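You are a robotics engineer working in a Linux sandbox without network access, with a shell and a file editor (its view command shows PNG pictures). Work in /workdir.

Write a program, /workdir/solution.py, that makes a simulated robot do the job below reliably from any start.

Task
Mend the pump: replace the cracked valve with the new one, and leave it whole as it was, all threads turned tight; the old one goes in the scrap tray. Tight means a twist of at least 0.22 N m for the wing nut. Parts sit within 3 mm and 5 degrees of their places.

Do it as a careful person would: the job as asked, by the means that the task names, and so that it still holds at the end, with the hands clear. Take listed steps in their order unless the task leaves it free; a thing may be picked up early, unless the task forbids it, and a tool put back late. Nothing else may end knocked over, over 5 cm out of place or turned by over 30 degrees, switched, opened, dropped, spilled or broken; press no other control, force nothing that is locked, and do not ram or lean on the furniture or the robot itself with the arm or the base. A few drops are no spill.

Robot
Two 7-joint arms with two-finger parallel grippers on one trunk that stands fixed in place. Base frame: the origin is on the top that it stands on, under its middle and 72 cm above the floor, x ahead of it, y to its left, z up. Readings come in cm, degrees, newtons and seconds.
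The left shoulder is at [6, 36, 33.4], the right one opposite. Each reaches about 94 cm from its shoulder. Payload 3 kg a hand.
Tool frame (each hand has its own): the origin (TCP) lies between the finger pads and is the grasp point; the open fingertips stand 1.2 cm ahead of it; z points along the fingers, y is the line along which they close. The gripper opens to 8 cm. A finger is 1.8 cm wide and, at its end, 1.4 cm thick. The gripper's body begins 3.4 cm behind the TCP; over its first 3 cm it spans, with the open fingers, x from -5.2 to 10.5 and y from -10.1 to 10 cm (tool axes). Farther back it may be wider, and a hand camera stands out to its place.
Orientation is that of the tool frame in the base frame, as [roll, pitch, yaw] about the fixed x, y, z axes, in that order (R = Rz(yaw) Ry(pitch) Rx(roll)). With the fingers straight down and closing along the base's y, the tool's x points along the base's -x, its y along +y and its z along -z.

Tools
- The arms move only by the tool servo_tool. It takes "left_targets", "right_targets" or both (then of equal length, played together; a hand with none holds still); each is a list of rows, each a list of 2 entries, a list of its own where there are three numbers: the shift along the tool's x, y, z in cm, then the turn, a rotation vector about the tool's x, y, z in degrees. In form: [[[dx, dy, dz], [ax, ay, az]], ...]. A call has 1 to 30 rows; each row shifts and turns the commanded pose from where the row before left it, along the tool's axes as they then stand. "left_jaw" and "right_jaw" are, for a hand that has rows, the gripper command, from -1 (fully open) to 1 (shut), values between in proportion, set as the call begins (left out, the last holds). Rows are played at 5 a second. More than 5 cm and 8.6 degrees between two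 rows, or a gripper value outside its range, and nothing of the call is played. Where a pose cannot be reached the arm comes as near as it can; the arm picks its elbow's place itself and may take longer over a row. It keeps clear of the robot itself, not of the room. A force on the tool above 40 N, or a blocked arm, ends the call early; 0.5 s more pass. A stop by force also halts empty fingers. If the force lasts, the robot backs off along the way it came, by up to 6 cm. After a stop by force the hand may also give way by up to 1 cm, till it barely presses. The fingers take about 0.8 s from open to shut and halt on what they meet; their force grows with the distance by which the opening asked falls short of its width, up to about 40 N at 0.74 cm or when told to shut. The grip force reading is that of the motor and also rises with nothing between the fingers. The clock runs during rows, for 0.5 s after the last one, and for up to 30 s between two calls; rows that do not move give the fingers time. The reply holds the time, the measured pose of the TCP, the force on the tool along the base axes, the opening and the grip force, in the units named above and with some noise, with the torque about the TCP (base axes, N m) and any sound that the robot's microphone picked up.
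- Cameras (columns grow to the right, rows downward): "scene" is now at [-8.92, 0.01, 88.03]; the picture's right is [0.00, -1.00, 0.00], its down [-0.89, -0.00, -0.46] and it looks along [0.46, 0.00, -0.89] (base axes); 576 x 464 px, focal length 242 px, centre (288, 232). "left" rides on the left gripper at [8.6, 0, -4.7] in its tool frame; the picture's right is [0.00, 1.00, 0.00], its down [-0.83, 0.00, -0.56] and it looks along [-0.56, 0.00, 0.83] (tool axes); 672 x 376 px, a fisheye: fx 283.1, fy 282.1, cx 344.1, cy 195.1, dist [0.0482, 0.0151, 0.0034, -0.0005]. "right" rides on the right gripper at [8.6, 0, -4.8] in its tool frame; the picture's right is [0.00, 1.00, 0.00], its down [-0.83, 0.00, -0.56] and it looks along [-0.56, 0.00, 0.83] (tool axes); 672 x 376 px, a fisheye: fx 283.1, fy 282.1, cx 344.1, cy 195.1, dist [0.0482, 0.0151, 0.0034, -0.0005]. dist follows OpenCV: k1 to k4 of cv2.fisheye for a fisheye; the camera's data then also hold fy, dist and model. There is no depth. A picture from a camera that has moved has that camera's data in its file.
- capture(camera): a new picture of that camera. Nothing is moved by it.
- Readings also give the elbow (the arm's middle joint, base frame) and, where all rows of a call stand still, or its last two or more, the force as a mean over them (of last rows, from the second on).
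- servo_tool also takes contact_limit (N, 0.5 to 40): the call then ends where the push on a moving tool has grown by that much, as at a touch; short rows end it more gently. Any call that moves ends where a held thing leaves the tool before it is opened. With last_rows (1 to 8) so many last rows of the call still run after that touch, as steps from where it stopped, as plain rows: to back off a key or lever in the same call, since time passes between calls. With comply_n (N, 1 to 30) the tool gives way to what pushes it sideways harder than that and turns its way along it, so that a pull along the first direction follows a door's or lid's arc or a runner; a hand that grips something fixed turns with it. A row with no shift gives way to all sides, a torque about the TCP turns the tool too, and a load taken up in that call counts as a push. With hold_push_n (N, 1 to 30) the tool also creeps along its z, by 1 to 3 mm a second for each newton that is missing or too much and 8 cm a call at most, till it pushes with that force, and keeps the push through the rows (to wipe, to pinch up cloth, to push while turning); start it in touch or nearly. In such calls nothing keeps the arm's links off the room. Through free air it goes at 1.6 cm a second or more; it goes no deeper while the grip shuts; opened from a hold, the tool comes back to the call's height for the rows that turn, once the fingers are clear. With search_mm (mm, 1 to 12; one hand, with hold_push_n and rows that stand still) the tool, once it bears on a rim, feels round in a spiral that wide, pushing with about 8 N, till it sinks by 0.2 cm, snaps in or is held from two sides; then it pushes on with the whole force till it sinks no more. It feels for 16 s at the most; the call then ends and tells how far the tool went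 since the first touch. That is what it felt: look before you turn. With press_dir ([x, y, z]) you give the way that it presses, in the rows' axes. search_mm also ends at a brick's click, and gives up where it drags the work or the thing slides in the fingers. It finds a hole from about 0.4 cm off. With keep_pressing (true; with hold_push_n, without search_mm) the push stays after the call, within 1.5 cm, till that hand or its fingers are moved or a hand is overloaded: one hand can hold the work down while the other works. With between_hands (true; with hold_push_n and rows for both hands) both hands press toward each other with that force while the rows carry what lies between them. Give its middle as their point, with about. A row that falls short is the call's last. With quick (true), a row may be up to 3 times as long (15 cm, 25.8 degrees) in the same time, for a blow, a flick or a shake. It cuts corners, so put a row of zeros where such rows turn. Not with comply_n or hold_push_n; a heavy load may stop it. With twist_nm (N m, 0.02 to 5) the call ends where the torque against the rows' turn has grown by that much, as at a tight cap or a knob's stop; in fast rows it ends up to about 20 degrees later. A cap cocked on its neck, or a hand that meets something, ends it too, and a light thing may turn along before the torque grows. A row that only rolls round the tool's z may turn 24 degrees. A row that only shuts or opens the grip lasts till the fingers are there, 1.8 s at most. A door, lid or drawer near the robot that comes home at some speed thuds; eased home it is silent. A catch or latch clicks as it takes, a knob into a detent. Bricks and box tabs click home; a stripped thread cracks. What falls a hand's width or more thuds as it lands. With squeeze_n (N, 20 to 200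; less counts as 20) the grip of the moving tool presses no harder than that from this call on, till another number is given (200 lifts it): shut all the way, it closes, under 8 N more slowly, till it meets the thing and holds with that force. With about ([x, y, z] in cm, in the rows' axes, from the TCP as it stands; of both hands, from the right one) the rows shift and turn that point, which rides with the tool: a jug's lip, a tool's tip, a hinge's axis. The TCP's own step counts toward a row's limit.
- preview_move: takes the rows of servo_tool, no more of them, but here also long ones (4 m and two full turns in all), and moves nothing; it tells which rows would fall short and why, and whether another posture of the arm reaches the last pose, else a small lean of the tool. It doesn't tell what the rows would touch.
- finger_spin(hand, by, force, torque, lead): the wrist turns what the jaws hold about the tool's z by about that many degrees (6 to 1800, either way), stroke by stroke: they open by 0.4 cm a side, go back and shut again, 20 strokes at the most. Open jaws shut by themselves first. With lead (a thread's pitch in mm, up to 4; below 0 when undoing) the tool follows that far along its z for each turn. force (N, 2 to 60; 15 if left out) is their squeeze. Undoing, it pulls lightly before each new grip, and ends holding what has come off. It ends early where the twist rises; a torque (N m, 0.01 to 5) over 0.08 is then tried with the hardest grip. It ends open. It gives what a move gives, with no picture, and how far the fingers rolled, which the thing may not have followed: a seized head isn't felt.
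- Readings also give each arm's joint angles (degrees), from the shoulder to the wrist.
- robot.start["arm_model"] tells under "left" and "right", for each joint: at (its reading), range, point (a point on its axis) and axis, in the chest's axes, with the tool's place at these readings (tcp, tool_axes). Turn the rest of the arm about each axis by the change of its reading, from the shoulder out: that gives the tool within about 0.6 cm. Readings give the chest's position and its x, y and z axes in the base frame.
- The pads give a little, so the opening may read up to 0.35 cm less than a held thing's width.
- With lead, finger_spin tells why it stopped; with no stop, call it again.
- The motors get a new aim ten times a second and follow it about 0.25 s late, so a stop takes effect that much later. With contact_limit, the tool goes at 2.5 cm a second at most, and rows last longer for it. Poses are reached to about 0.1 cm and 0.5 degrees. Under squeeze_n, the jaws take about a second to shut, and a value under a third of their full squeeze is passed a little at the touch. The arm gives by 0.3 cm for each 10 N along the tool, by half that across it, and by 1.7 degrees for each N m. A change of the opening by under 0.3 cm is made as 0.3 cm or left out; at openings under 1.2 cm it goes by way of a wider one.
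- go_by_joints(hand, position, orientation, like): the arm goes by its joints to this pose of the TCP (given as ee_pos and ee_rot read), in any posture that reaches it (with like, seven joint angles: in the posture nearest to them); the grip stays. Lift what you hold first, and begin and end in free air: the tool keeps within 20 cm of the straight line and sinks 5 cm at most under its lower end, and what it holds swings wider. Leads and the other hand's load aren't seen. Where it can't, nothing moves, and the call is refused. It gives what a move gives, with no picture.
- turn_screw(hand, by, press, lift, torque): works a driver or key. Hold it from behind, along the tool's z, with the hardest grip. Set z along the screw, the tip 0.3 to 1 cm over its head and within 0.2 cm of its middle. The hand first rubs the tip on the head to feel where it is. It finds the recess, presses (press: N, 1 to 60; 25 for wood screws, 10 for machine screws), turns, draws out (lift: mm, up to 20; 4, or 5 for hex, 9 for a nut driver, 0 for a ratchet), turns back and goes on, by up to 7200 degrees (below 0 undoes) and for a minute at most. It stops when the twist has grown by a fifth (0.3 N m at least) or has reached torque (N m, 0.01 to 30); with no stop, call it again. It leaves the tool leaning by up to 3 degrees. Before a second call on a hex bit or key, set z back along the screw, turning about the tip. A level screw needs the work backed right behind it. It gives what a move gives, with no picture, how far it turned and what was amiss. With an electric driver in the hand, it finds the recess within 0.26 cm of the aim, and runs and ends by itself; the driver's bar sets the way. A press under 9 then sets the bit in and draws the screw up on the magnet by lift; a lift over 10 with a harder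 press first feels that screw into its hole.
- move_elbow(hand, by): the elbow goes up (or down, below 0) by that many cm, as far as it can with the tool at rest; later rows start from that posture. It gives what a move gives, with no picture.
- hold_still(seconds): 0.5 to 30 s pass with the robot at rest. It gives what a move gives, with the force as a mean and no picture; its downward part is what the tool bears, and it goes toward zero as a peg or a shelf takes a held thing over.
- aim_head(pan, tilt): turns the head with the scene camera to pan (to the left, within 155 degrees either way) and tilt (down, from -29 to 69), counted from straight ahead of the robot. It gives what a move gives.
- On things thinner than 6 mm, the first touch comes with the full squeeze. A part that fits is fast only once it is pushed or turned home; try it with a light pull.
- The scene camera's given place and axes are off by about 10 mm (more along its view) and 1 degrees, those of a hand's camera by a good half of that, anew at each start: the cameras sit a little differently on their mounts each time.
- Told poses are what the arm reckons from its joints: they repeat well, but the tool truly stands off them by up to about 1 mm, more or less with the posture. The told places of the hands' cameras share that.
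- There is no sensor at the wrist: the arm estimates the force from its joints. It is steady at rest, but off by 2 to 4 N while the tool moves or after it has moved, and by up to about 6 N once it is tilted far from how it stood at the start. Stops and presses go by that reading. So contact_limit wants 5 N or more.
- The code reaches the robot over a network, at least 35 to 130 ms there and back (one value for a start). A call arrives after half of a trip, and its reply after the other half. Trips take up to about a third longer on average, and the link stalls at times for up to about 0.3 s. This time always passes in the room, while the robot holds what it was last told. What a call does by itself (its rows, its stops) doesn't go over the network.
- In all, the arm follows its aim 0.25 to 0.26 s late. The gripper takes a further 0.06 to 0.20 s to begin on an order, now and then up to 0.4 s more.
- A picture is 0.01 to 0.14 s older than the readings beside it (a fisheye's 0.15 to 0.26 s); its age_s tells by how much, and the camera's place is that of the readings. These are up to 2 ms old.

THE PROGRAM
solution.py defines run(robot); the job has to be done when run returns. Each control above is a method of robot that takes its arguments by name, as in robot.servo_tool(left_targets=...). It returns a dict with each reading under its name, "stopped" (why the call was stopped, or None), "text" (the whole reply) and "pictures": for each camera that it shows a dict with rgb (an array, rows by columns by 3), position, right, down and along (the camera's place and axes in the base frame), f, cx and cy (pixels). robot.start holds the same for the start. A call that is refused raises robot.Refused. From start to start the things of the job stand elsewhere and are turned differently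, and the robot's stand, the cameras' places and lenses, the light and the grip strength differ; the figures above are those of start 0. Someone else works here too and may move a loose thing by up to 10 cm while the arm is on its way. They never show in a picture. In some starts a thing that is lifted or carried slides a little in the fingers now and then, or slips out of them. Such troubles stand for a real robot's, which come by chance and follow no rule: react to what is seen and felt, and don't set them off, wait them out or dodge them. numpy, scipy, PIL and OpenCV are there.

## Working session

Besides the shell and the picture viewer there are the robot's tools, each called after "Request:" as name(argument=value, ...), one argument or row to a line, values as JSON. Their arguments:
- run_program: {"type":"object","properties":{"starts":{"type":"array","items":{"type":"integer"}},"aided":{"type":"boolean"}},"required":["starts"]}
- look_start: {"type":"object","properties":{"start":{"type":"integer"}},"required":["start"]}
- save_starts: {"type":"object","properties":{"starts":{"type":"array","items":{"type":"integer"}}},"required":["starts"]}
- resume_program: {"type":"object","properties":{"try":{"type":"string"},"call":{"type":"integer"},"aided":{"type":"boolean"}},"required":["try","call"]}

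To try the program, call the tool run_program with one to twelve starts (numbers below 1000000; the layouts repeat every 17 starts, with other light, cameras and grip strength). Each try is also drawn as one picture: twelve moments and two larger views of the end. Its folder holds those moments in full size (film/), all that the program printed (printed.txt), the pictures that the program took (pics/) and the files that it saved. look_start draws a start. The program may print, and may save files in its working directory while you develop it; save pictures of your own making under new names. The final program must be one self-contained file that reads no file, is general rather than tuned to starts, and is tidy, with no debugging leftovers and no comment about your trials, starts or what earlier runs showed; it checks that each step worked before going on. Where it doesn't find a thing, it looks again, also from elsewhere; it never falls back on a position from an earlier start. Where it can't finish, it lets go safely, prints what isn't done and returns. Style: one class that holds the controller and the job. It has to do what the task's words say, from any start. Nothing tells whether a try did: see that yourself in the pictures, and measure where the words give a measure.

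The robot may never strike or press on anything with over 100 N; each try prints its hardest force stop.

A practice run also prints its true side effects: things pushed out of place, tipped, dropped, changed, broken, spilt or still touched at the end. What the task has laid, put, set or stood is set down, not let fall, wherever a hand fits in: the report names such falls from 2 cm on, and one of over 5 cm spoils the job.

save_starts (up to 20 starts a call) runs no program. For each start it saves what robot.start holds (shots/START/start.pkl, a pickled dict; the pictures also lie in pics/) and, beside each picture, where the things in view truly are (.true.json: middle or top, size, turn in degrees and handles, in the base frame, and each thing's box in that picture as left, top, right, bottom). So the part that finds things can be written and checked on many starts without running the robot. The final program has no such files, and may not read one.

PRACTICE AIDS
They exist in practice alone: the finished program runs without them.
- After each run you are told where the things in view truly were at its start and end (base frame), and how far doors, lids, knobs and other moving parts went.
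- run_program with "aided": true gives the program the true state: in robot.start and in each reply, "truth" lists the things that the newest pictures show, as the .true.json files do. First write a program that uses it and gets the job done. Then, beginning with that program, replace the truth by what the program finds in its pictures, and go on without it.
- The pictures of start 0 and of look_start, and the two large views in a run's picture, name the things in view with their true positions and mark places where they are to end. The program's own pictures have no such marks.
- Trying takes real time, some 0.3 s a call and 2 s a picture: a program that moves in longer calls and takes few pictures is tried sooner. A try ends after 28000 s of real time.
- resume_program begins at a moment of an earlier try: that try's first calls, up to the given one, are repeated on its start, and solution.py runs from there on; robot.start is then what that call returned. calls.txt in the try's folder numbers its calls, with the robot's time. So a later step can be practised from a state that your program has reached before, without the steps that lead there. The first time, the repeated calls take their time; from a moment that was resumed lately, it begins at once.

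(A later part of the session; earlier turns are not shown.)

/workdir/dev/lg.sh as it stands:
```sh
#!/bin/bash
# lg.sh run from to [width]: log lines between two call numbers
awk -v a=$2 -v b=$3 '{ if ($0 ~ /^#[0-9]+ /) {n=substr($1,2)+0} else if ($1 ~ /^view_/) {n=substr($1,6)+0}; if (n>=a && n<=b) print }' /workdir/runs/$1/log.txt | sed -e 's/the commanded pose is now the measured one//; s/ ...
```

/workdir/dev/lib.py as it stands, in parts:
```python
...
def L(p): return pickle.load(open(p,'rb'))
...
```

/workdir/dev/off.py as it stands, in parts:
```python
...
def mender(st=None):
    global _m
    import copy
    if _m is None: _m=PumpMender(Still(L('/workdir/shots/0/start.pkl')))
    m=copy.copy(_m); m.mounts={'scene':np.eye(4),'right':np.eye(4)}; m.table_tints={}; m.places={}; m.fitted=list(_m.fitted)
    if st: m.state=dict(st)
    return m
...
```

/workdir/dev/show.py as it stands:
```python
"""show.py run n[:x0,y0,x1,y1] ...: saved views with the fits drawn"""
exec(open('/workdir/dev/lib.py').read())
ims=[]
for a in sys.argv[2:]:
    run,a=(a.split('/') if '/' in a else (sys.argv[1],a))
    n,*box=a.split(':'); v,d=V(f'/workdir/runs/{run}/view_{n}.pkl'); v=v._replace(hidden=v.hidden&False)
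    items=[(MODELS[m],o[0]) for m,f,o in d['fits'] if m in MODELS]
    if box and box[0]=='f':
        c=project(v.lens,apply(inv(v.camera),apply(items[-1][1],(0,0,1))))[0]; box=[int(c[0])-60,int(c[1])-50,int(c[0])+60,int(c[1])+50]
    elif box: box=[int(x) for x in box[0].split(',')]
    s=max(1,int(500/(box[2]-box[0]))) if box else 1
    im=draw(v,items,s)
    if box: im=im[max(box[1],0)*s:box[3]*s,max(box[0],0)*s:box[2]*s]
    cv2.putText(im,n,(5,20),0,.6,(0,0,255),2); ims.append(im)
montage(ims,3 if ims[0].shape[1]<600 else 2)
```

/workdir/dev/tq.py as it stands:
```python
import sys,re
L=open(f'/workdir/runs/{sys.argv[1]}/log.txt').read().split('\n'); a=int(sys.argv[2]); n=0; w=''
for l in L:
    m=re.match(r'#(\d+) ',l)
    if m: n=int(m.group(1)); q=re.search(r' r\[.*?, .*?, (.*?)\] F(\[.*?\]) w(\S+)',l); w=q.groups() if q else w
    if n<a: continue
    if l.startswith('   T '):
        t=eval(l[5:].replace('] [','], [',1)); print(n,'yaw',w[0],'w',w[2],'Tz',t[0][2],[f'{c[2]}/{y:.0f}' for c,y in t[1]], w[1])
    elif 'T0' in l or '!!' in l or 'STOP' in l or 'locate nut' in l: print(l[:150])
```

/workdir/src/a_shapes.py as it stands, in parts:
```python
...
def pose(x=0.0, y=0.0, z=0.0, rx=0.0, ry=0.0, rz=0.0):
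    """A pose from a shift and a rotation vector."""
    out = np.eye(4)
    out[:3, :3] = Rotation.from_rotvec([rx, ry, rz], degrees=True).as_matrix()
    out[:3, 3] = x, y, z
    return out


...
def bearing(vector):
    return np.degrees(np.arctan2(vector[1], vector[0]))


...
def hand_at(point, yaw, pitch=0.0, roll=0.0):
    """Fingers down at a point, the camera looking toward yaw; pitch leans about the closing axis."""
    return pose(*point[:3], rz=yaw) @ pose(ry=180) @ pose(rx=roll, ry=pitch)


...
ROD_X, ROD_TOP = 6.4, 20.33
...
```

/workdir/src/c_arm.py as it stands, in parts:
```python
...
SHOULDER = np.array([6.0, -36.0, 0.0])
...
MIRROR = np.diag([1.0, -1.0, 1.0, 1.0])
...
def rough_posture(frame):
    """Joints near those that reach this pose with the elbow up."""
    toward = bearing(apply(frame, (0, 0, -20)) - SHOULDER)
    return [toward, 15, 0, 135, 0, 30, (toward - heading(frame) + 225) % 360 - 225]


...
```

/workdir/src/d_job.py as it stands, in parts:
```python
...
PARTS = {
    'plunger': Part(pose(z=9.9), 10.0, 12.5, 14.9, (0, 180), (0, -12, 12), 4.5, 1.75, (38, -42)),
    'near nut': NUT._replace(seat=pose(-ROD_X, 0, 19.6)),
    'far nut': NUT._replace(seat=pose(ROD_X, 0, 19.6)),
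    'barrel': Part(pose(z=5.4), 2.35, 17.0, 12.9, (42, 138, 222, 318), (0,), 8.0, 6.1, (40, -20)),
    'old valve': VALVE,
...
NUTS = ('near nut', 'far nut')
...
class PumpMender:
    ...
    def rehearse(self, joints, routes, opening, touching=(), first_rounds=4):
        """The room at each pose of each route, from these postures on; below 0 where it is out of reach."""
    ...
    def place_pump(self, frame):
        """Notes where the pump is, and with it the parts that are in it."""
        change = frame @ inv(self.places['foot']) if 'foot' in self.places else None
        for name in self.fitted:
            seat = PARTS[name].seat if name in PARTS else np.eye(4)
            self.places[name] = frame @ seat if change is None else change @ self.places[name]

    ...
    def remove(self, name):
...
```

```bash
cd /workdir; python dev/tq.py 016_start11 400 | cut -c1-110
```

```text
   T0 [0.17, 0.03, -0.02]
540 yaw -64.8 w 1.52 Tz 0.01 ['12.7/-90', '20.2/-65', '20.1/-103'] [-1.9, -4.1, 1.9]
542 yaw -71.0 w 1.52 Tz 0.08 ['12.7/-90', '20.2/-71', '20.1/-103'] [-1.2, -3.6, 2.5]
544 yaw -77.0 w 1.52 Tz -0.05 ['12.7/-90', '20.2/-77', '20.1/-103'] [-1.0, -3.4, 2.1]
546 yaw -82.8 w 1.52 Tz -0.03 ['12.7/-90', '20.2/-83'] [1.4, 0.2, 1.0]
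548 yaw -88.7 w 1.52 Tz 0.03 ['12.7/-90', '20.2/-89'] [0.7, -0.2, 0.4]
550 yaw -94.6 w 1.52 Tz -0.06 ['12.7/-90', '20.2/-95'] [0.9, 0.5, 0.2]
552 yaw -100.8 w 1.52 Tz 0.07 ['12.7/-90', '20.2/-101', '20.1/-103'] [0.9, 0.3, 1.2]
554 yaw -106.9 w 1.52 Tz -0.05 ['12.7/-90', '20.1/-107', '20.1/-103'] [0.5, 0.4, 0.3]
556 yaw -112.7 w 1.52 Tz 0.11 ['12.7/-90', '20.1/-113', '20.1/-103'] [-0.7, -3.1, 0.9]
558 yaw -119.0 w 1.52 Tz 0.0 ['12.7/-90', '20.1/-119', '20.1/-103'] [-0.3, -3.6, 0.2]
560 yaw -125.0 w 1.52 Tz 0.13 ['12.7/-90', '20.1/-125', '20.1/-103'] [-0.3, -3.7, 1.0]
562 yaw -130.9 w 1.52 Tz -0.03 ['12.7/-90', '20.1/-131', '20.1/-103'] [-1.2, -3.6, 1.3]
564 yaw -136.8 w 1.52 Tz -0.05 ['12.7/-90', '20.1/-137', '20.1/-103'] [-1.4, -3.4, 1.2]
566 yaw -143.1 w 1.52 Tz -0.11 ['12.7/-90', '20.1/-143', '20.1/-103'] [-0.4, -4.6, 1.5]
568 yaw -149.1 w 1.52 Tz -0.05 ['12.7/-90', '20.1/-149', '20.1/-103'] [1.1, -4.1, 1.1]
   T0 [0.16, 0.11, 0.12]
582 yaw 71.0 w 1.52 Tz -0.03 ['12.7/-90', '20.1/-149', '20.1/-109'] [0.3, 0.1, 1.7]
584 yaw 65.1 w 1.52 Tz 0.04 ['12.7/-90', '20.1/-149', '20.1/-115'] [0.2, 0.7, 0.5]
586 yaw 59.3 w 1.52 Tz -0.02 ['12.7/-90', '20.1/-149', '20.1/-121'] [0.5, 0.9, 1.0]
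588 yaw 52.9 w 1.52 Tz -0.07 ['12.7/-90', '20.1/-149', '20.1/-127'] [0.2, 0.4, -0.5]
590 yaw 47.2 w 1.52 Tz 0.06 ['12.7/-90', '20.1/-149', '20.1/-133'] [0.2, -0.2, -0.4]
592 yaw 41.0 w 1.52 Tz 0.02 ['12.7/-90', '20.1/-149', '20.1/-139'] [0.3, 0.6, 0.7]
594 yaw 35.3 w 1.52 Tz 0.01 ['12.7/-90', '20.1/-149', '20.1/-145'] [1.1, 0.2, 1.5]
596 yaw 28.9 w 1.52 Tz 0.02 ['12.7/-90', '20.1/-149', '20.1/-151'] [0.9, 0.7, 1.1]
598 yaw 23.0 w 1.52 Tz 0.08 ['12.7/-90', '20.1/-149', '20.1/-157'] [0.8, -2.8, 2.4]
600 yaw 17.1 w 1.52 Tz 0.01 ['12.7/-90', '20.1/-149', '20.1/-163'] [0.1, -3.1, 1.9]
602 yaw 11.1 w 1.52 Tz 0.1 ['12.7/-90', '20.1/-149', '20.1/-169'] [0.2, -3.2, 2.3]
604 yaw 5.3 w 1.52 Tz -0.02 ['12.7/-90', '20.1/-149', '20.1/-175'] [0.1, -3.2, 2.5]
606 yaw -0.9 w 1.52 Tz 0.08 ['12.7/-90', '20.1/-149', '20.1/179'] [0.6, -4.0, 1.7]
608 yaw -6.6 w 1.52 Tz 0.02 ['12.7/-89', '20.1/-149', '20.1/173'] [-0.2, -4.0, 1.7]
610 yaw -12.6 w 1.52 Tz 0.1 ['12.7/-89', '20.1/-149', '20.1/167'] [-0.6, -4.5, 1.8]
   T0 [-0.1, 0.02, 0.01]
623 yaw 25.0 w 1.52 Tz -0.04 ['12.7/-89', '20.1/-155', '20.1/167'] [0.0, -0.3, 0.6]
625 yaw 18.8 w 1.52 Tz 0.06 ['12.7/-90', '20.1/-161', '20.1/167'] [0.0, 0.2, 0.2]
627 yaw 13.2 w 1.52 Tz 0.11 ['12.7/-90', '20.1/-167', '20.1/167'] [1.2, 0.3, -0.3]
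629 yaw 7.1 w 1.52 Tz -0.03 ['12.7/-90', '20.1/-173', '20.1/167'] [1.6, -3.9, 1.0]
631 yaw 1.2 w 1.52 Tz 0.13 ['12.7/-90', '20.1/-179', '20.1/167'] [0.8, -3.9, 0.5]
633 yaw -5.0 w 1.52 Tz 0.09 ['12.7/-90', '20.1/175', '20.1/167'] [0.2, -3.0, 1.1]
635 yaw -11.0 w 1.52 Tz 0.08 ['12.7/-90', '20.1/169', '20.1/167'] [-0.6, -3.2, 0.3]
637 yaw -16.7 w 1.52 Tz 0.05 ['12.7/-90', '20.1/164', '20.1/167'] [-0.6, -3.7, 1.4]
639 yaw -22.8 w 1.52 Tz 0.07 ['12.7/-90', '20.1/158', '20.1/167'] [-0.2, -3.9, 1.1]
641 yaw -28.7 w 1.52 Tz 0.13 ['12.7/-90', '20.1/152', '20.1/167'] [-1.9, -3.6, 0.8]
643 yaw -34.7 w 1.52 Tz 0.1 ['12.7/-90', '20.1/147', '20.1/167'] [-1.0, -2.7, 1.1]
645 yaw -40.7 w 1.52 Tz -0.07 ['12.7/-90', '20.1/141', '20.1/167'] [-1.9, -2.6, 1.2]
647 yaw -46.7 w 1.52 Tz 0.2 ['12.7/-90', '20.1/136', '20.1/167'] [-1.1, -2.8, 2.4]
649 yaw -52.8 w 1.52 Tz 0.05 ['12.7/-90', '20.1/130', '20.1/167'] [-0.1, -6.2, 2.8]
651 yaw -58.7 w 1.52 Tz 0.17 ['12.7/-90', '20.1/126', '20.1/167'] [-1.9, -4.0, 2.7]
   T0 [-0.02, 0.08, 0.03]
664 yaw -18.7 w 1.52 Tz 0.12 ['12.7/-90', '20.1/126', '20.1/167'] [-0.5, -4.9, 2.0]
666 yaw -24.5 w 1.6 Tz 0.08 ['12.7/-90', '20.1/126', '20.1/167'] [0.6, -1.4, -0.2]
668 yaw -30.5 w 1.6 Tz 0.02 ['12.7/-90', '20.1/126', '20.1/167'] [-1.5, -4.5, 1.0]
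670 yaw -36.9 w 1.6 Tz 0.09 ['12.7/-90', '20.1/126', '20.1/167'] [-3.2, -2.6, 0.1]
672 yaw -42.9 w 1.6 Tz -0.07 ['12.7/-90', '20.1/126', '20.1/167'] [-0.7, -3.5, -0.1]
674 yaw -48.3 w 1.6 Tz 0.42 ['12.7/-90', '20.1/126', '20.1/165'] [0.2, -4.9, 1.6]
676 yaw -53.9 w 1.6 Tz 0.29 ['12.7/-90', '20.1/126', '20.1/160'] [1.5, -5.1, 1.4]
678 yaw -59.9 w 1.6 Tz 0.61 ['12.7/-90', '20.1/155'] [0.5, -5.4, 2.0]
680 yaw -65.6 w 1.64 Tz 0.59 ['12.7/-90', '20.1/126', '20.1/149'] [0.3, -4.7, 1.4]
682 yaw -71.6 w 1.64 Tz 0.52 ['12.7/-90', '20.1/126', '20.1/143'] [1.9, -5.5, 2.0]
684 yaw -77.3 w 1.64 Tz 0.94 ['12.7/-90', '20.1/126', '20.1/138'] [1.7, -4.2, 2.0]
   T0 [0.0, 0.11, -0.1]
697 yaw -59.6 w 1.52 Tz 0.18 ['12.7/-90', '20.1/126', '20.1/138'] [-0.8, -3.8, 0.6]
699 yaw -65.8 w 1.56 Tz 0.24 ['12.7/-90', '20.1/125', '20.1/138'] [0.1, 0.4, 1.5]
701 yaw -71.7 w 1.6 Tz 0.09 ['12.7/-90', '20.1/125', '20.1/138'] [-0.2, -1.4, 2.1]
703 yaw -77.9 w 1.6 Tz 0.11 ['12.7/-90', '20.1/125'] [2.2, 0.2, 1.7]
705 yaw -84.0 w 1.6 Tz 0.04 ['12.7/-90', '20.1/125'] [2.2, 1.1, 1.0]
707 yaw -89.4 w 1.64 Tz 0.32 ['12.7/-90', '20.1/125'] [0.9, -1.5, 0.8]
709 yaw -95.1 w 1.64 Tz 0.44 ['12.7/-90', '20.1/119'] [0.0, 0.2, 0.9]
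711 yaw -101.3 w 1.64 Tz 0.34 ['12.7/-90', '20.1/113', '20.1/138'] [0.0, -1.0, 1.7]
713 yaw -107.1 w 1.64 Tz 0.48 ['12.7/-90', '20.1/108', '20.1/138'] [-0.1, -1.7, 1.5]
715 yaw -112.8 w 1.64 Tz 0.63 ['12.7/-90', '20.1/102', '20.1/138'] [0.3, -4.9, 1.5]
717 yaw -118.8 w 1.64 Tz 0.7 ['12.7/-90', '20.1/96', '20.1/138'] [1.1, -1.9, 0.4]
719 yaw -124.4 w 1.64 Tz 0.67 ['12.7/-90', '20.1/91', '20.1/138'] [0.8, -5.5, 0.7]
721 yaw -130.4 w 1.64 Tz 0.87 ['12.7/-90', '20.1/85', '20.1/138'] [0.9, -2.9, -1.3]
   T0 [0.09, 0.15, -0.06]
736 yaw -47.5 w 1.52 Tz 0.09 ['12.7/-90', '20.1/85', '20.1/138'] [-2.6, -0.3, 2.0]
738 yaw -53.9 w 1.6 Tz 0.0 ['12.7/-90', '20.1/85', '20.1/138'] [0.2, -0.6, 0.6]
740 yaw -59.9 w 1.6 Tz 0.22 ['12.7/-90', '20.1/138'] [0.4, 0.6, 0.3]
742 yaw -65.9 w 1.6 Tz 0.0 ['12.7/-90', '20.1/85', '20.1/138'] [1.2, 1.3, 1.1]
744 yaw -71.9 w 1.6 Tz -0.04 ['12.7/-90', '20.1/85', '20.1/138'] [0.8, 0.0, 0.5]
746 yaw -77.0 w 1.64 Tz 0.48 ['12.7/-90', '20.1/85', '20.1/138'] [0.0, -0.7, 0.1]
748 yaw -82.1 w 1.79 Tz 1.12 ['12.7/-90', '20.1/85', '20.1/136'] [-0.1, -2.9, 1.2]
```

```bash
cd /workdir; grep -c heard runs/016_start11/log.txt; cat > dev/t_yaw.py <<'E'
exec(open('/workdir/dev/off.py').read())
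for px,py,i in ((12,15,1),(17,10,0),(12,5,4),(17,15,11),(17,20,12)):
    m=mender(L(f'/workdir/shots/{i}/start.pkl')); m.place_pump(pose(px,py,rz=90)); m.fitted.remove('plunger'); m.places.pop('plunger')
    toward = bearing(m.places['foot'][:3, 3] + (0, ROD_X, 0) - MIRROR[:3, :3] @ SHOULDER)
    m.state['left_joint angles']=(-toward - 10, -35, 0, 55, 0, 60, 0)
    for name in NUTS:
        a=(m.places['foot']@PARTS[name].seat)[:3,3]
        for pitch in (0,-10,-20):
            routes=[[hand_at((a[0],a[1],z),y,pitch) for z in (24.4,20.4)] for y in range(0,360,5)]
            r=m.rehearse(np.array([rough_posture(q[0]) for q in routes]),routes,3.2,m.fitted,25).min(1)
            print((px,py),name[:4],f'{pitch:4d}',''.join('#' if x>0.3 else '+' if x>-0.3 else 'x' if x<-8 else '.' for x in r))
print(' '*18+''.join(f'{y:<9d}' for y in range(0,360,45)))
E
python dev/t_yaw.py
```

```text
0
(12, 15) near    0 ##########################################################xxxxxxxx######
(12, 15) near  -10 #####################################################++####xxxxxxxxx####
(12, 15) near  -20 ###################################################+.....###xxxxxxxxxxx#
(12, 15) far     0 ................+################+.........................xxxxxxx...+..
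(12, 15) far   -10 ..............+###++###############+.......................xxxxxxxxx....
(12, 15) far   -20 ............+###.....+##############+.......................xxxxxxxxxx..
(17, 10) near    0 #########################################################xxxxxxx########
(17, 10) near  -10 #####################################################++###xxxxxxxxx#####
(17, 10) near  -20 ###################################################+.....##xxxxxxxxxxx##
(17, 10) far     0 #########################################################xxxxxxxx#######
(17, 10) far   -10 ##################++######################################xxxxxxxxx#####
(17, 10) far   -20 ################.....+#####################################xxxxxxxxxx###
(12, 5) near    0 ###########################################################xxxxx########
(12, 5) near  -10 #####################################################++#####xxxxxxxx####
(12, 5) near  -20 #########xxxxxxxxxxxxxxx###########################+.....####xxxxxxxxxxx
(12, 5) far     0 ##########################################################xxxxxxxx######
(12, 5) far   -10 ##################++#######################################xxxxxxxxx####
(12, 5) far   -20 ################.....+######################################xxxxxxxxxxx+
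(17, 15) near    0 #########################################################xxxxxxx########
(17, 15) near  -10 #####################################################++###xxxxxxxxx#####
(17, 15) near  -20 ###################################################+.....##xxxxxxxxxxx##
(17, 15) far     0 #######+++++###############################+++++##########xxxxxxx+++####
(17, 15) far   -10 #####+++++########++#########################++++++######+xxxxxxxxx+####
(17, 15) far   -20 #+++...++++#####.....+#######################+++......+++..xxxxxxxxx####
(17, 20) near    0 #########################################################xxxxxxxx#######
(17, 20) near  -10 #####################################################++###xxxxxxxxx#####
(17, 20) near  -20 ###################################################+.....##xxxxxxxxxx###
(17, 20) far     0 .......................+############+.....................xxxxxxx.......
(17, 20) far   -10 .....................+################+....................xxxxxxxx.....
(17, 20) far   -20 .....................+#################+...................xxxxxxxxx....
                  0        45       90       135      180      225      270      315      
```

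```bash
cd /workdir; for d in runs/014_start*; do echo $d; grep -B1 '!!!' $d/log.txt | grep -v '^--' | cut -c1-130 | awk '!s[$0]++' | head -6; done
```

```text
runs/014_start0
      locate nut span (0, 0, 0.9) -> [ 16.99  16.29  19.71  -0.05   0.02 174.31] score 0.28 share 0.39 cpu 0.1
!!!  RuntimeError('cannot see the far nut') ['remove:1110', 'unscrew:1068', 'go_to_nut:1039']
      locate nut span (0, 0, 0.9) -> [ 17.    16.29  19.73  -0.     0.02 175.36] score 0.29 share 0.39 cpu 0.1
      locate nut span (0, 0, 0.9) -> [ 16.99  16.29  19.71  -0.05   0.03 174.09] score 0.28 share 0.40 cpu 0.1
      locate nut span (0, 0, 0.9) -> [ 17.01  16.29  19.73   0.01   0.02 175.51] score 0.28 share 0.37 cpu 0.1
      locate nut span (0, 0, 0.9) -> [ 17.    16.29  19.73   0.01   0.02 175.41] score 0.29 share 0.38 cpu 0.1
runs/014_start11
runs/014_start12
#115 174.7 reach<reach<set_down 18  p[27.21, 14.35, 25.16] r[-179.7, 10.1, -34.2] F[-0.7, 0.3, 1.4] w0.0 g21.2 q[ 66   4  -1 126  
!!!  RuntimeError('the far nut slipped out of the fingers') ['remove:1118', 'put_aside:934', 'set_down:918', 'reach:1245', 'reach:
      locate nut span (33, 45, 0) -> [ 49.64 -42.07  -0.    -0.     0.   136.56] score 0.20 share 0.71 cpu 3.5
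!!!  RuntimeError('the far nut is never where it was seen') ['remove:1114', 'pick:913']
      locate nut span (33, 45, 0) -> [ 49.24 -42.73  -0.    -0.    -0.    45.12] score 0.24 share 0.56 cpu 3.2
      locate nut span (33, 45, 0) -> [22.89  7.6  -0.    0.   -0.   94.34] score 0.38 share 0.66 cpu 2.8
runs/014_start13
#141 222.0 move<pull_out<remove 8  p[17.0, 20.03, 27.09] r[179.8, -0.1, -47.9] F[-0.8, -0.4, -0.3] w0.41 g0.0 q[ 72   8   8 118  -
!!!  RuntimeError('the hand did not get where it should (stopped in row 4 (right hand): the held thing left the tool; the commande
runs/014_start15
      locate barrel span (1.5, 1.5, 0) -> [ 51.13 -19.11   0.     0.02   0.02  90.58] score 0.44 share 0.76 cpu 0.9
!!!  RuntimeError('the barrel does not stand where it was put') ['remove:1118', 'put_aside:938']
      locate barrel span (33, 45, 0) -> [ 51.16 -19.8   -0.    -0.     0.    89.34] score 0.79 share 0.75 cpu 3.1
!!!  RuntimeError('the barrel is never where it was seen') ['remove:1114', 'pick:913']
      locate barrel span (33, 45, 0) -> [ 51.17 -19.79  -0.    -0.     0.    89.55] score 0.80 share 0.79 cpu 3.3
#222 337.3 reach<reach<pick 27 {'right_jaw': -1.0} p[56.98, -16.67, 25.72] r[-177.3, -0.9, -85.2] F[-3.0, -0.1, 0.0] w8.0 g0.0 q[ 
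runs/014_start2
#78 115.8 move<rise<let_go 2  p[11.96, 8.67, 25.13] r[-179.8, -0.4, 153.2] F[0.7, 0.2, -1.3] w3.18 g0.0 q[ 74 -10   9 143   3  47 
!!!  RuntimeError('the near nut does not come out') ['remove:1112', 'pull_out:980']
#97 137.2 move<rise<let_go 2  p[12.04, 8.58, 25.09] r[179.9, 0.1, 3.6] F[0.3, 0.5, -1.3] w3.18 g0.0 q[102 -11 -20 143  -5  47 -98]
#118 165.2 move<rise<let_go 2  p[11.99, 8.53, 25.17] r[179.9, 0.0, 3.1] F[-0.6, 0.4, -2.3] w3.18 g0.2 q[ 98 -11 -16 143  -4  47 -9
#139 189.0 move<rise<let_go 2  p[12.1, 8.66, 25.21] r[179.9, -0.2, 154.5] F[0.5, -0.4, -0.9] w3.18 g0.1 q[ 73 -10   9 143   2  47 
#158 210.4 move<rise<let_go 2  p[12.07, 8.55, 25.09] r[179.9, 0.2, 3.0] F[0.5, 0.5, -2.3] w3.18 g0.2 q[101 -11 -19 143  -4  47 -98
runs/014_start3
#78 126.2 reach<reach<set_down 13  p[32.9, 0.79, 25.24] r[-179.8, -0.4, 157.7] F[-1.0, 1.0, 0.2] w0.0 g25.1 q[ 68 -10 -14 142  -3 
!!!  RuntimeError('the near nut slipped out of the fingers') ['remove:1118', 'put_aside:934', 'set_down:918', 'reach:1245', 'reach
      locate new valve span (1.5, 1.5, 0) -> [42.09 -2.05 -0.    0.   -0.01  0.  ] score 0.37 share 0.41 cpu 0.0
!!!  RuntimeError('the new valve does not stand where it was put') ['install:1131', 'fetch_valve:1125', 'put_aside:938']
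      locate nut span (0, 0, 1.6) -> [12.11 21.06 21.49  3.47 -0.58 88.7 ] score 0.28 share 0.40 cpu 0.1
!!!  RuntimeError('cannot see how the far nut sits in the fingers') ['install:1134', 'insert:1004', 'sight_load:1241', 'sight_load
runs/014_start4
#77 112.4 move<rise<let_go 2  p[11.95, -1.37, 25.17] r[-180.0, 0.1, 2.2] F[-0.7, -0.1, -0.9] w3.2 g0.1 q[  80  -29    1  160    0 
!!!  RuntimeError('the near nut does not come out') ['remove:1112', 'pull_out:980']
#96 138.7 move<rise<let_go 2  p[11.86, -1.41, 25.14] r[179.7, 0.0, 151.7] F[-0.5, -1.7, -0.3] w3.2 g0.0 q[ 58 -31  23 160  15  50 
#121 171.2 move<rise<let_go 2  p[11.86, -1.42, 25.07] r[-179.8, 0.2, 1.4] F[1.1, -1.0, -0.6] w3.2 g0.0 q[  70  -29   11  160    8 
#140 192.0 move<rise<let_go 2  p[11.92, -1.38, 25.08] r[180.0, 0.0, 1.7] F[0.2, -1.6, -0.7] w3.2 g0.0 q[  78  -29    2  160    1  
#158 211.5 move<rise<let_go 2  p[11.87, -1.41, 25.14] r[179.9, 0.1, 1.6] F[0.3, -0.6, -1.5] w3.17 g0.0 q[  78  -29    3  160    2 
runs/014_start7
      locate plunger span (0, 0, 1.6) -> [ 38.07 -38.83   2.88   9.34  -9.61  89.81] score 0.14 share 0.28 cpu 0.2
!!!  RuntimeError('cannot see how the plunger sits in the fingers') ['remove:1118', 'put_aside:934', 'set_down:919', 'sight_load:1
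      locate plunger span (0, 0, 1.6) -> [ 38.1  -41.88   3.59  -0.46  -0.11  89.64] score 0.13 share 0.31 cpu 0.2
      locate plunger span (0, 0, 1.6) -> [ 38.02 -41.99   3.54  -0.25   0.58  89.3 ] score 0.14 share 0.33 cpu 0.2
      locate plunger span (0, 0, 1.6) -> [ 38.09 -41.96   3.62  -0.72   0.23  88.98] score 0.13 share 0.29 cpu 0.2
      locate plunger span (0, 0, 1.6) -> [ 38.08 -41.94   3.59  -0.42  -0.03  89.61] score 0.13 share 0.30 cpu 0.2
runs/014_start8
#80 120.2 move<rise<let_go 2  p[12.0, 8.61, 25.08] r[-180.0, 0.0, 6.4] F[-0.7, -0.5, 0.2] w3.19 g0.1 q[ 100  -11  -18  143   -4   
!!!  RuntimeError('the near nut does not come out') ['remove:1112', 'pull_out:980']
#101 144.2 move<rise<let_go 2  p[12.02, 8.66, 25.09] r[-179.8, 0.0, 158.3] F[0.4, 1.0, -0.6] w3.19 g0.1 q[ 74 -10   9 143   2  47 
#120 165.9 move<rise<let_go 2  p[12.02, 8.58, 25.03] r[-180.0, 0.5, 6.9] F[-1.1, -0.8, -2.1] w3.19 g0.1 q[ 102  -11  -20  143   -4
#141 194.1 move<rise<let_go 2  p[11.98, 8.55, 25.01] r[-180.0, -0.3, 8.7] F[0.9, 0.3, -0.2] w3.2 g0.0 q[ 101  -11  -18  144   -5  
#162 218.1 move<rise<let_go 2  p[11.98, 8.72, 25.14] r[179.8, -0.1, 159.3] F[-0.4, -0.1, 0.1] w3.19 g0.0 q[ 73 -10   9 143   2  47
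```

```bash
cd /workdir; for s in 7 3 15 12; do grep -B6 '!!!' runs/014_start$s/log.txt | grep '^   view' | cut -c1-260 | head -4; echo; done; dev/lg.sh 014_start7 19 45 180 | head -50
```

```text
   view_36 right new[23.5,7.5,1.1]/129/0 barrel[8.9,15.0,12.6]/-90/0 plunger[38.4,-42.0,11.8]/-90/4 nut[12.0,21.4,20.1]/-90/0 nut[12.0,8.6,20.1]/-90/0 scrap[18.8,-12.4,0.4]/-47/0 tray[18.8,-12.4,1.1]/-47/0
   view_42 right new[23.5,7.5,1.1]/129/0 barrel[8.9,15.0,12.6]/-90/0 plunger[38.4,-42.0,11.8]/-90/4 nut[12.0,21.4,20.1]/-90/0 nut[12.0,8.6,20.1]/-90/0 scrap[18.8,-12.4,0.4]/-47/0 tray[18.8,-12.4,1.1]/-47/0
   view_48 right new[23.5,7.5,1.1]/129/0 barrel[8.9,15.0,12.6]/-90/0 plunger[38.4,-42.1,11.9]/-90/3 nut[12.0,21.4,20.1]/-90/0 nut[12.0,8.6,20.1]/-90/0 scrap[18.8,-12.4,0.4]/-47/0 tray[18.8,-12.4,1.1]/-47/0
   view_54 right new[23.5,7.5,1.1]/129/0 barrel[8.9,15.0,12.6]/-90/0 plunger[38.4,-42.1,11.9]/-90/4 nut[12.0,21.4,20.1]/-90/0 nut[12.0,8.6,20.1]/-90/0 scrap[18.8,-12.4,0.4]/-47/0 tray[18.8,-12.4,1.1]/-47/0

   view_222 right new[42.2,-1.8,1.1]/-128/0 barrel[48.1,-21.9,7.3]/-91/0 plunger[38.0,-41.1,8.1]/-90/0 nut[34.0,-7.9,1.2]/89/0 nut[33.8,0.1,1.2]/139/0 scrap[4.0,-21.0,0.4]/0/0 tray[4.0,-21.0,1.1]/0/0
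   view_377 right new[12.0,14.9,6.1]/-50/0 barrel[9.0,14.9,12.7]/-90/0 plunger[38.0,-41.1,8.1]/-90/0 nut[12.2,20.9,22.8]/106/5 nut[12.0,8.6,20.1]/-47/0 scrap[4.0,-21.0,0.4]/0/0
   view_383 right new[12.0,14.9,6.1]/-50/0 barrel[9.0,14.9,12.7]/-90/0 plunger[38.0,-41.1,8.1]/-90/0 nut[12.3,20.8,25.1]/105/5 nut[12.0,8.6,20.1]/-47/0 scrap[4.0,-21.0,0.4]/0/0
   view_389 right new[12.0,14.9,6.1]/-50/0 barrel[9.0,14.9,12.7]/-90/0 plunger[38.0,-41.1,8.1]/-90/0 nut[12.2,20.9,25.1]/105/5 nut[12.0,8.6,20.1]/-47/0 scrap[4.0,-21.0,0.4]/0/0

   view_148 right new[20.2,-2.4,1.1]/-176/0 barrel[48.0,-19.0,7.3]/-90/0 plunger[38.0,-37.1,8.1]/-90/0 nut[42.2,1.9,1.2]/154/0 nut[34.1,0.0,1.2]/165/0 cra[17.0,20.0,6.1]/-90/0 scrap[9.0,-16.0,0.4]/0/0
   view_179 right new[20.2,-2.4,1.1]/-176/0 barrel[48.0,-19.0,7.3]/-90/0 plunger[38.0,-37.1,8.1]/-90/0 nut[42.2,1.9,1.2]/154/0 nut[34.1,0.0,1.2]/165/0 cra[17.0,20.0,6.1]/-90/0 scrap[9.0,-16.0,0.4]/0/0
   view_180 scene new[20.2,-2.4,1.1]/-176/0 barrel[48.0,-19.0,7.3]/-90/0 plunger[38.0,-37.1,8.1]/-90/0 nut[42.2,1.9,1.2]/154/0 nut[34.1,0.0,1.2]/165/0 cra[17.0,20.0,6.1]/-90/0 scrap[9.0,-16.0,0.4]/0/0
   view_211 right new[20.2,-2.4,1.1]/-176/0 barrel[48.0,-19.0,7.3]/-90/0 plunger[38.0,-37.1,8.1]/-90/0 nut[42.2,1.9,1.2]/154/0 nut[34.1,0.0,1.2]/165/0 cra[17.0,20.0,6.1]/-90/0 scrap[9.0,-16.0,0.4]/0/0

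   view_155 right new[30.5,11.8,1.1]/18/0 barrel[13.9,20.0,12.6]/-90/0 plunger[38.0,-36.1,8.1]/-91/0 nut[23.3,7.0,0.7]/-145/114 nut[34.1,0.0,1.2]/163/0 scrap[9.0,-16.0,0.4]/0/0 tray[9.0,-16.0,1.1]/0/0
   view_156 scene new[30.5,11.8,1.1]/18/0 barrel[13.9,20.0,12.6]/-90/0 plunger[38.0,-36.1,8.1]/-91/0 nut[23.3,7.0,0.7]/-145/114 nut[34.1,0.0,1.2]/163/0 scrap[9.0,-16.0,0.4]/0/0 tray[9.0,-16.0,1.1]/0/0
   view_202 right new[30.5,11.8,1.1]/18/0 barrel[13.9,20.0,12.6]/-90/0 plunger[38.0,-36.1,8.1]/-91/0 nut[23.3,7.0,0.7]/-145/114 nut[34.1,0.0,1.2]/163/0 scrap[9.0,-16.0,0.4]/0/0 tray[9.0,-16.0,1.1]/0/0
   view_203 scene new[30.5,11.8,1.1]/18/0 barrel[13.9,20.0,12.6]/-90/0 plunger[38.0,-36.1,8.1]/-91/0 nut[23.3,7.0,0.7]/-145/114 nut[34.1,0.0,1.2]/163/0 scrap[9.0,-16.0,0.4]/0/0 tray[9.0,-16.0,1.1]/0/0

#19 25.3 reach<pull_out 6 {'right_jaw': -0.12} p[12.02,15.1,37.28] r[-179.9,0.0,-90.3] F[-0.9,-0.9,-0.1] w4.5 g0.1 q[ 60 -8 22 121 3 66 -9] 
 reach [11.99 15.09 24.8 ] yaw 90 lean [ 0. -0.] room 1.3 of 6 cpu 0.2
 view_22 right new[23.5,7.5,1.1]/129/0 barrel[8.9,15.0,12.6]/-90/0 plunger[12.0,15.0,17.9]/-90/0 nut[12.0,21.4,20.1]/-90/0 nut[12.0,8.6,20.1]/-90/0
 pump [11.98 15.11 0. -0. -0. 89.8 ] 
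#23 28.3 move<take<pull_out 5 p[11.97,15.06,27.8] r[-179.9,-0.1,-90.2] F[-1.8,1.7,0.8] w4.5 g0.0 q[ 60 -2 23 130 1 53 -7] 
#24 30.0 move<take<pull_out 4 {'contact_limit': 12} p[11.9,15.1,24.88] r[-179.9,0.0,-90.2] F[-1.2,0.2,0.8] w4.5 g0.0 q[ 60 0 24 131 0 48 -6] 
#25 31.4 take<pull_out<remove 1 {'right_jaw': 1} p[11.91,15.11,24.79] r[179.7,-0.1,-90.2] F[-1.8,1.0,0.7] w1.72 g26.1 q[ 60 1 24 131 0 48 -7] 
#26 37.2 pull_out<remove<go 26 {'contact_limit': 25} p[11.89,15.08,35.23] r[179.7,-0.1,-90.2] F[-1.7,0.1,-2.9] w1.72 g26.5 q[ 65 -7 18 123 3 64 -8] 
#27 38.2 move<pull_out<remove 2 p[11.93,15.08,37.26] r[179.7,-0.1,-90.2] F[-1.2,-0.1,-2.9] w1.72 g25.6 q[ 65 -8 18 121 3 67 -9] 
#29 45.0 reach<set_down 30 p[37.88,-41.97,22.49] r[-180.0,0.1,-90.2] F[-1.8,-0.1,-1.0] w1.72 g25.3 q[ 28 -40 -44 164 -34 52 -75] 
#30 45.8 reach<set_down 1 p[37.93,-41.96,18.89] r[179.9,0.1,-90.2] F[-1.5,0.3,-0.5] w1.72 g25.9 q[ 30 -34 -48 166 -36 44 -75] 
#31 47.3 go_by_joints<raise_elbow<reach go_by_joints {'hand': 'right'} p[37.93,-41.96,18.93] r[179.9,0.1,-90.2] F[-1.9,-0.8,-1.1] w1.72 g26.0 q[ 17 -28 -33 167 -24 40 -84] 
#32 48.5 go_by_joints<raise_elbow<reach go_by_joints {'hand': 'right'} p[37.93,-41.96,18.86] r[179.9,0.1,-90.2] F[-2.7,-0.8,-0.8] w1.72 g26.0 q[ 4 -26 -18 168 -12 37 -92] 
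#33 49.8 go_by_joints<raise_elbow<reach go_by_joints {'hand': 'right'} p[37.92,-41.97,18.87] r[179.9,0.1,-90.2] F[-2.5,-0.9,-1.1] w1.72 g26.0 q[ -11 -25 0 168 0 37 -101] 
 reach [ 37.93 -42. 14.89] yaw 90 lean [-0.3 0.1] room 4.0 of 80 cpu 0.4
 view_36 right new[23.5,7.5,1.1]/129/0 barrel[8.9,15.0,12.6]/-90/0 plunger[38.4,-42.0,11.8]/-90/4 nut[12.0,21.4,20.1]/-90/0 nut[12.0,8.6,20.1]/-90/0
 load expected at [ 38.05 -41.92 3.99 -0. -0.32 89.8 ]
 locate plunger span (0,0,1.6) -> [ 38.07 -38.83 2.88 9.34 -9.61 89.81] score 0.14 share 0.28 cpu 0.2
!!! RuntimeError('cannot see how the plunger sits in the fingers') ['remove:1118','put_aside:934','set_down:919','sight_load:1241','sight_load:748']
#37 52.2 <module><_run_code<_run_module_as_main 1 p[37.93,-41.97,18.88] r[179.9,0.1,-90.2] F[-2.6,-0.9,-1.1] w1.72 g26.4 q[ -11 -25 0 168 0 37 -101] 
=== take out the plunger (snap_37) t=52.2 cpu=8
#39 53.6 reach<set_down 3 p[37.92,-41.97,18.88] r[179.9,0.1,-90.2] F[-2.6,-1.0,-1.2] w1.72 g26.0 q[ -11 -25 0 168 0 37 -101] 
 reach [ 37.93 -42. 14.89] yaw 90 lean [-0.3 0.1] room 4.0 of 80 cpu 0.2
 view_42 right new[23.5,7.5,1.1]/129/0 barrel[8.9,15.0,12.6]/-90/0 plunger[38.4,-42.0,11.8]/-90/4 nut[12.0,21.4,20.1]/-90/0 nut[12.0,8.6,20.1]/-90/0
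 load expected at [ 38.04 -41.92 3.99 -0. -0.32 89.8 ]
 locate plunger span (0,0,1.6) -> [ 38.1 -41.88 3.59 -0.46 -0.11 89.64] score 0.13 share 0.31 cpu 0.2
!!! RuntimeError('cannot see how the plunger sits in the fingers') ['remove:1118','put_aside:934','set_down:919','sight_load:1241','sight_load:748']
#43 55.9 <module><_run_code<_run_module_as_main 1 p[37.93,-41.97,18.88] r[179.9,0.1,-90.2] F[-2.5,-1.0,-1.1] w1.72 g26.0 q[ -11 -25 0 168 0 37 -101] 
=== take out the plunger (snap_43) t=55.9 cpu=9
#45 57.3 reach<set_down 3 p[37.98,-42.06,18.94] r[179.4,-0.1,-90.2] F[-2.8,-1.0,-1.6] w1.72 g25.8 q[ -11 -24 0 168 0 37 -100] 
 reach [ 37.93 -42. 14.89] yaw 90 lean [-0.3 0.1] room 4.0 of 80 cpu 0.2
```

```bash
cd /workdir; python dev/show.py x 014_start7/36 014_start7/42 014_start3/222 014_start3/377 014_start15/148 014_start12/202
```

```text
(no output)
```

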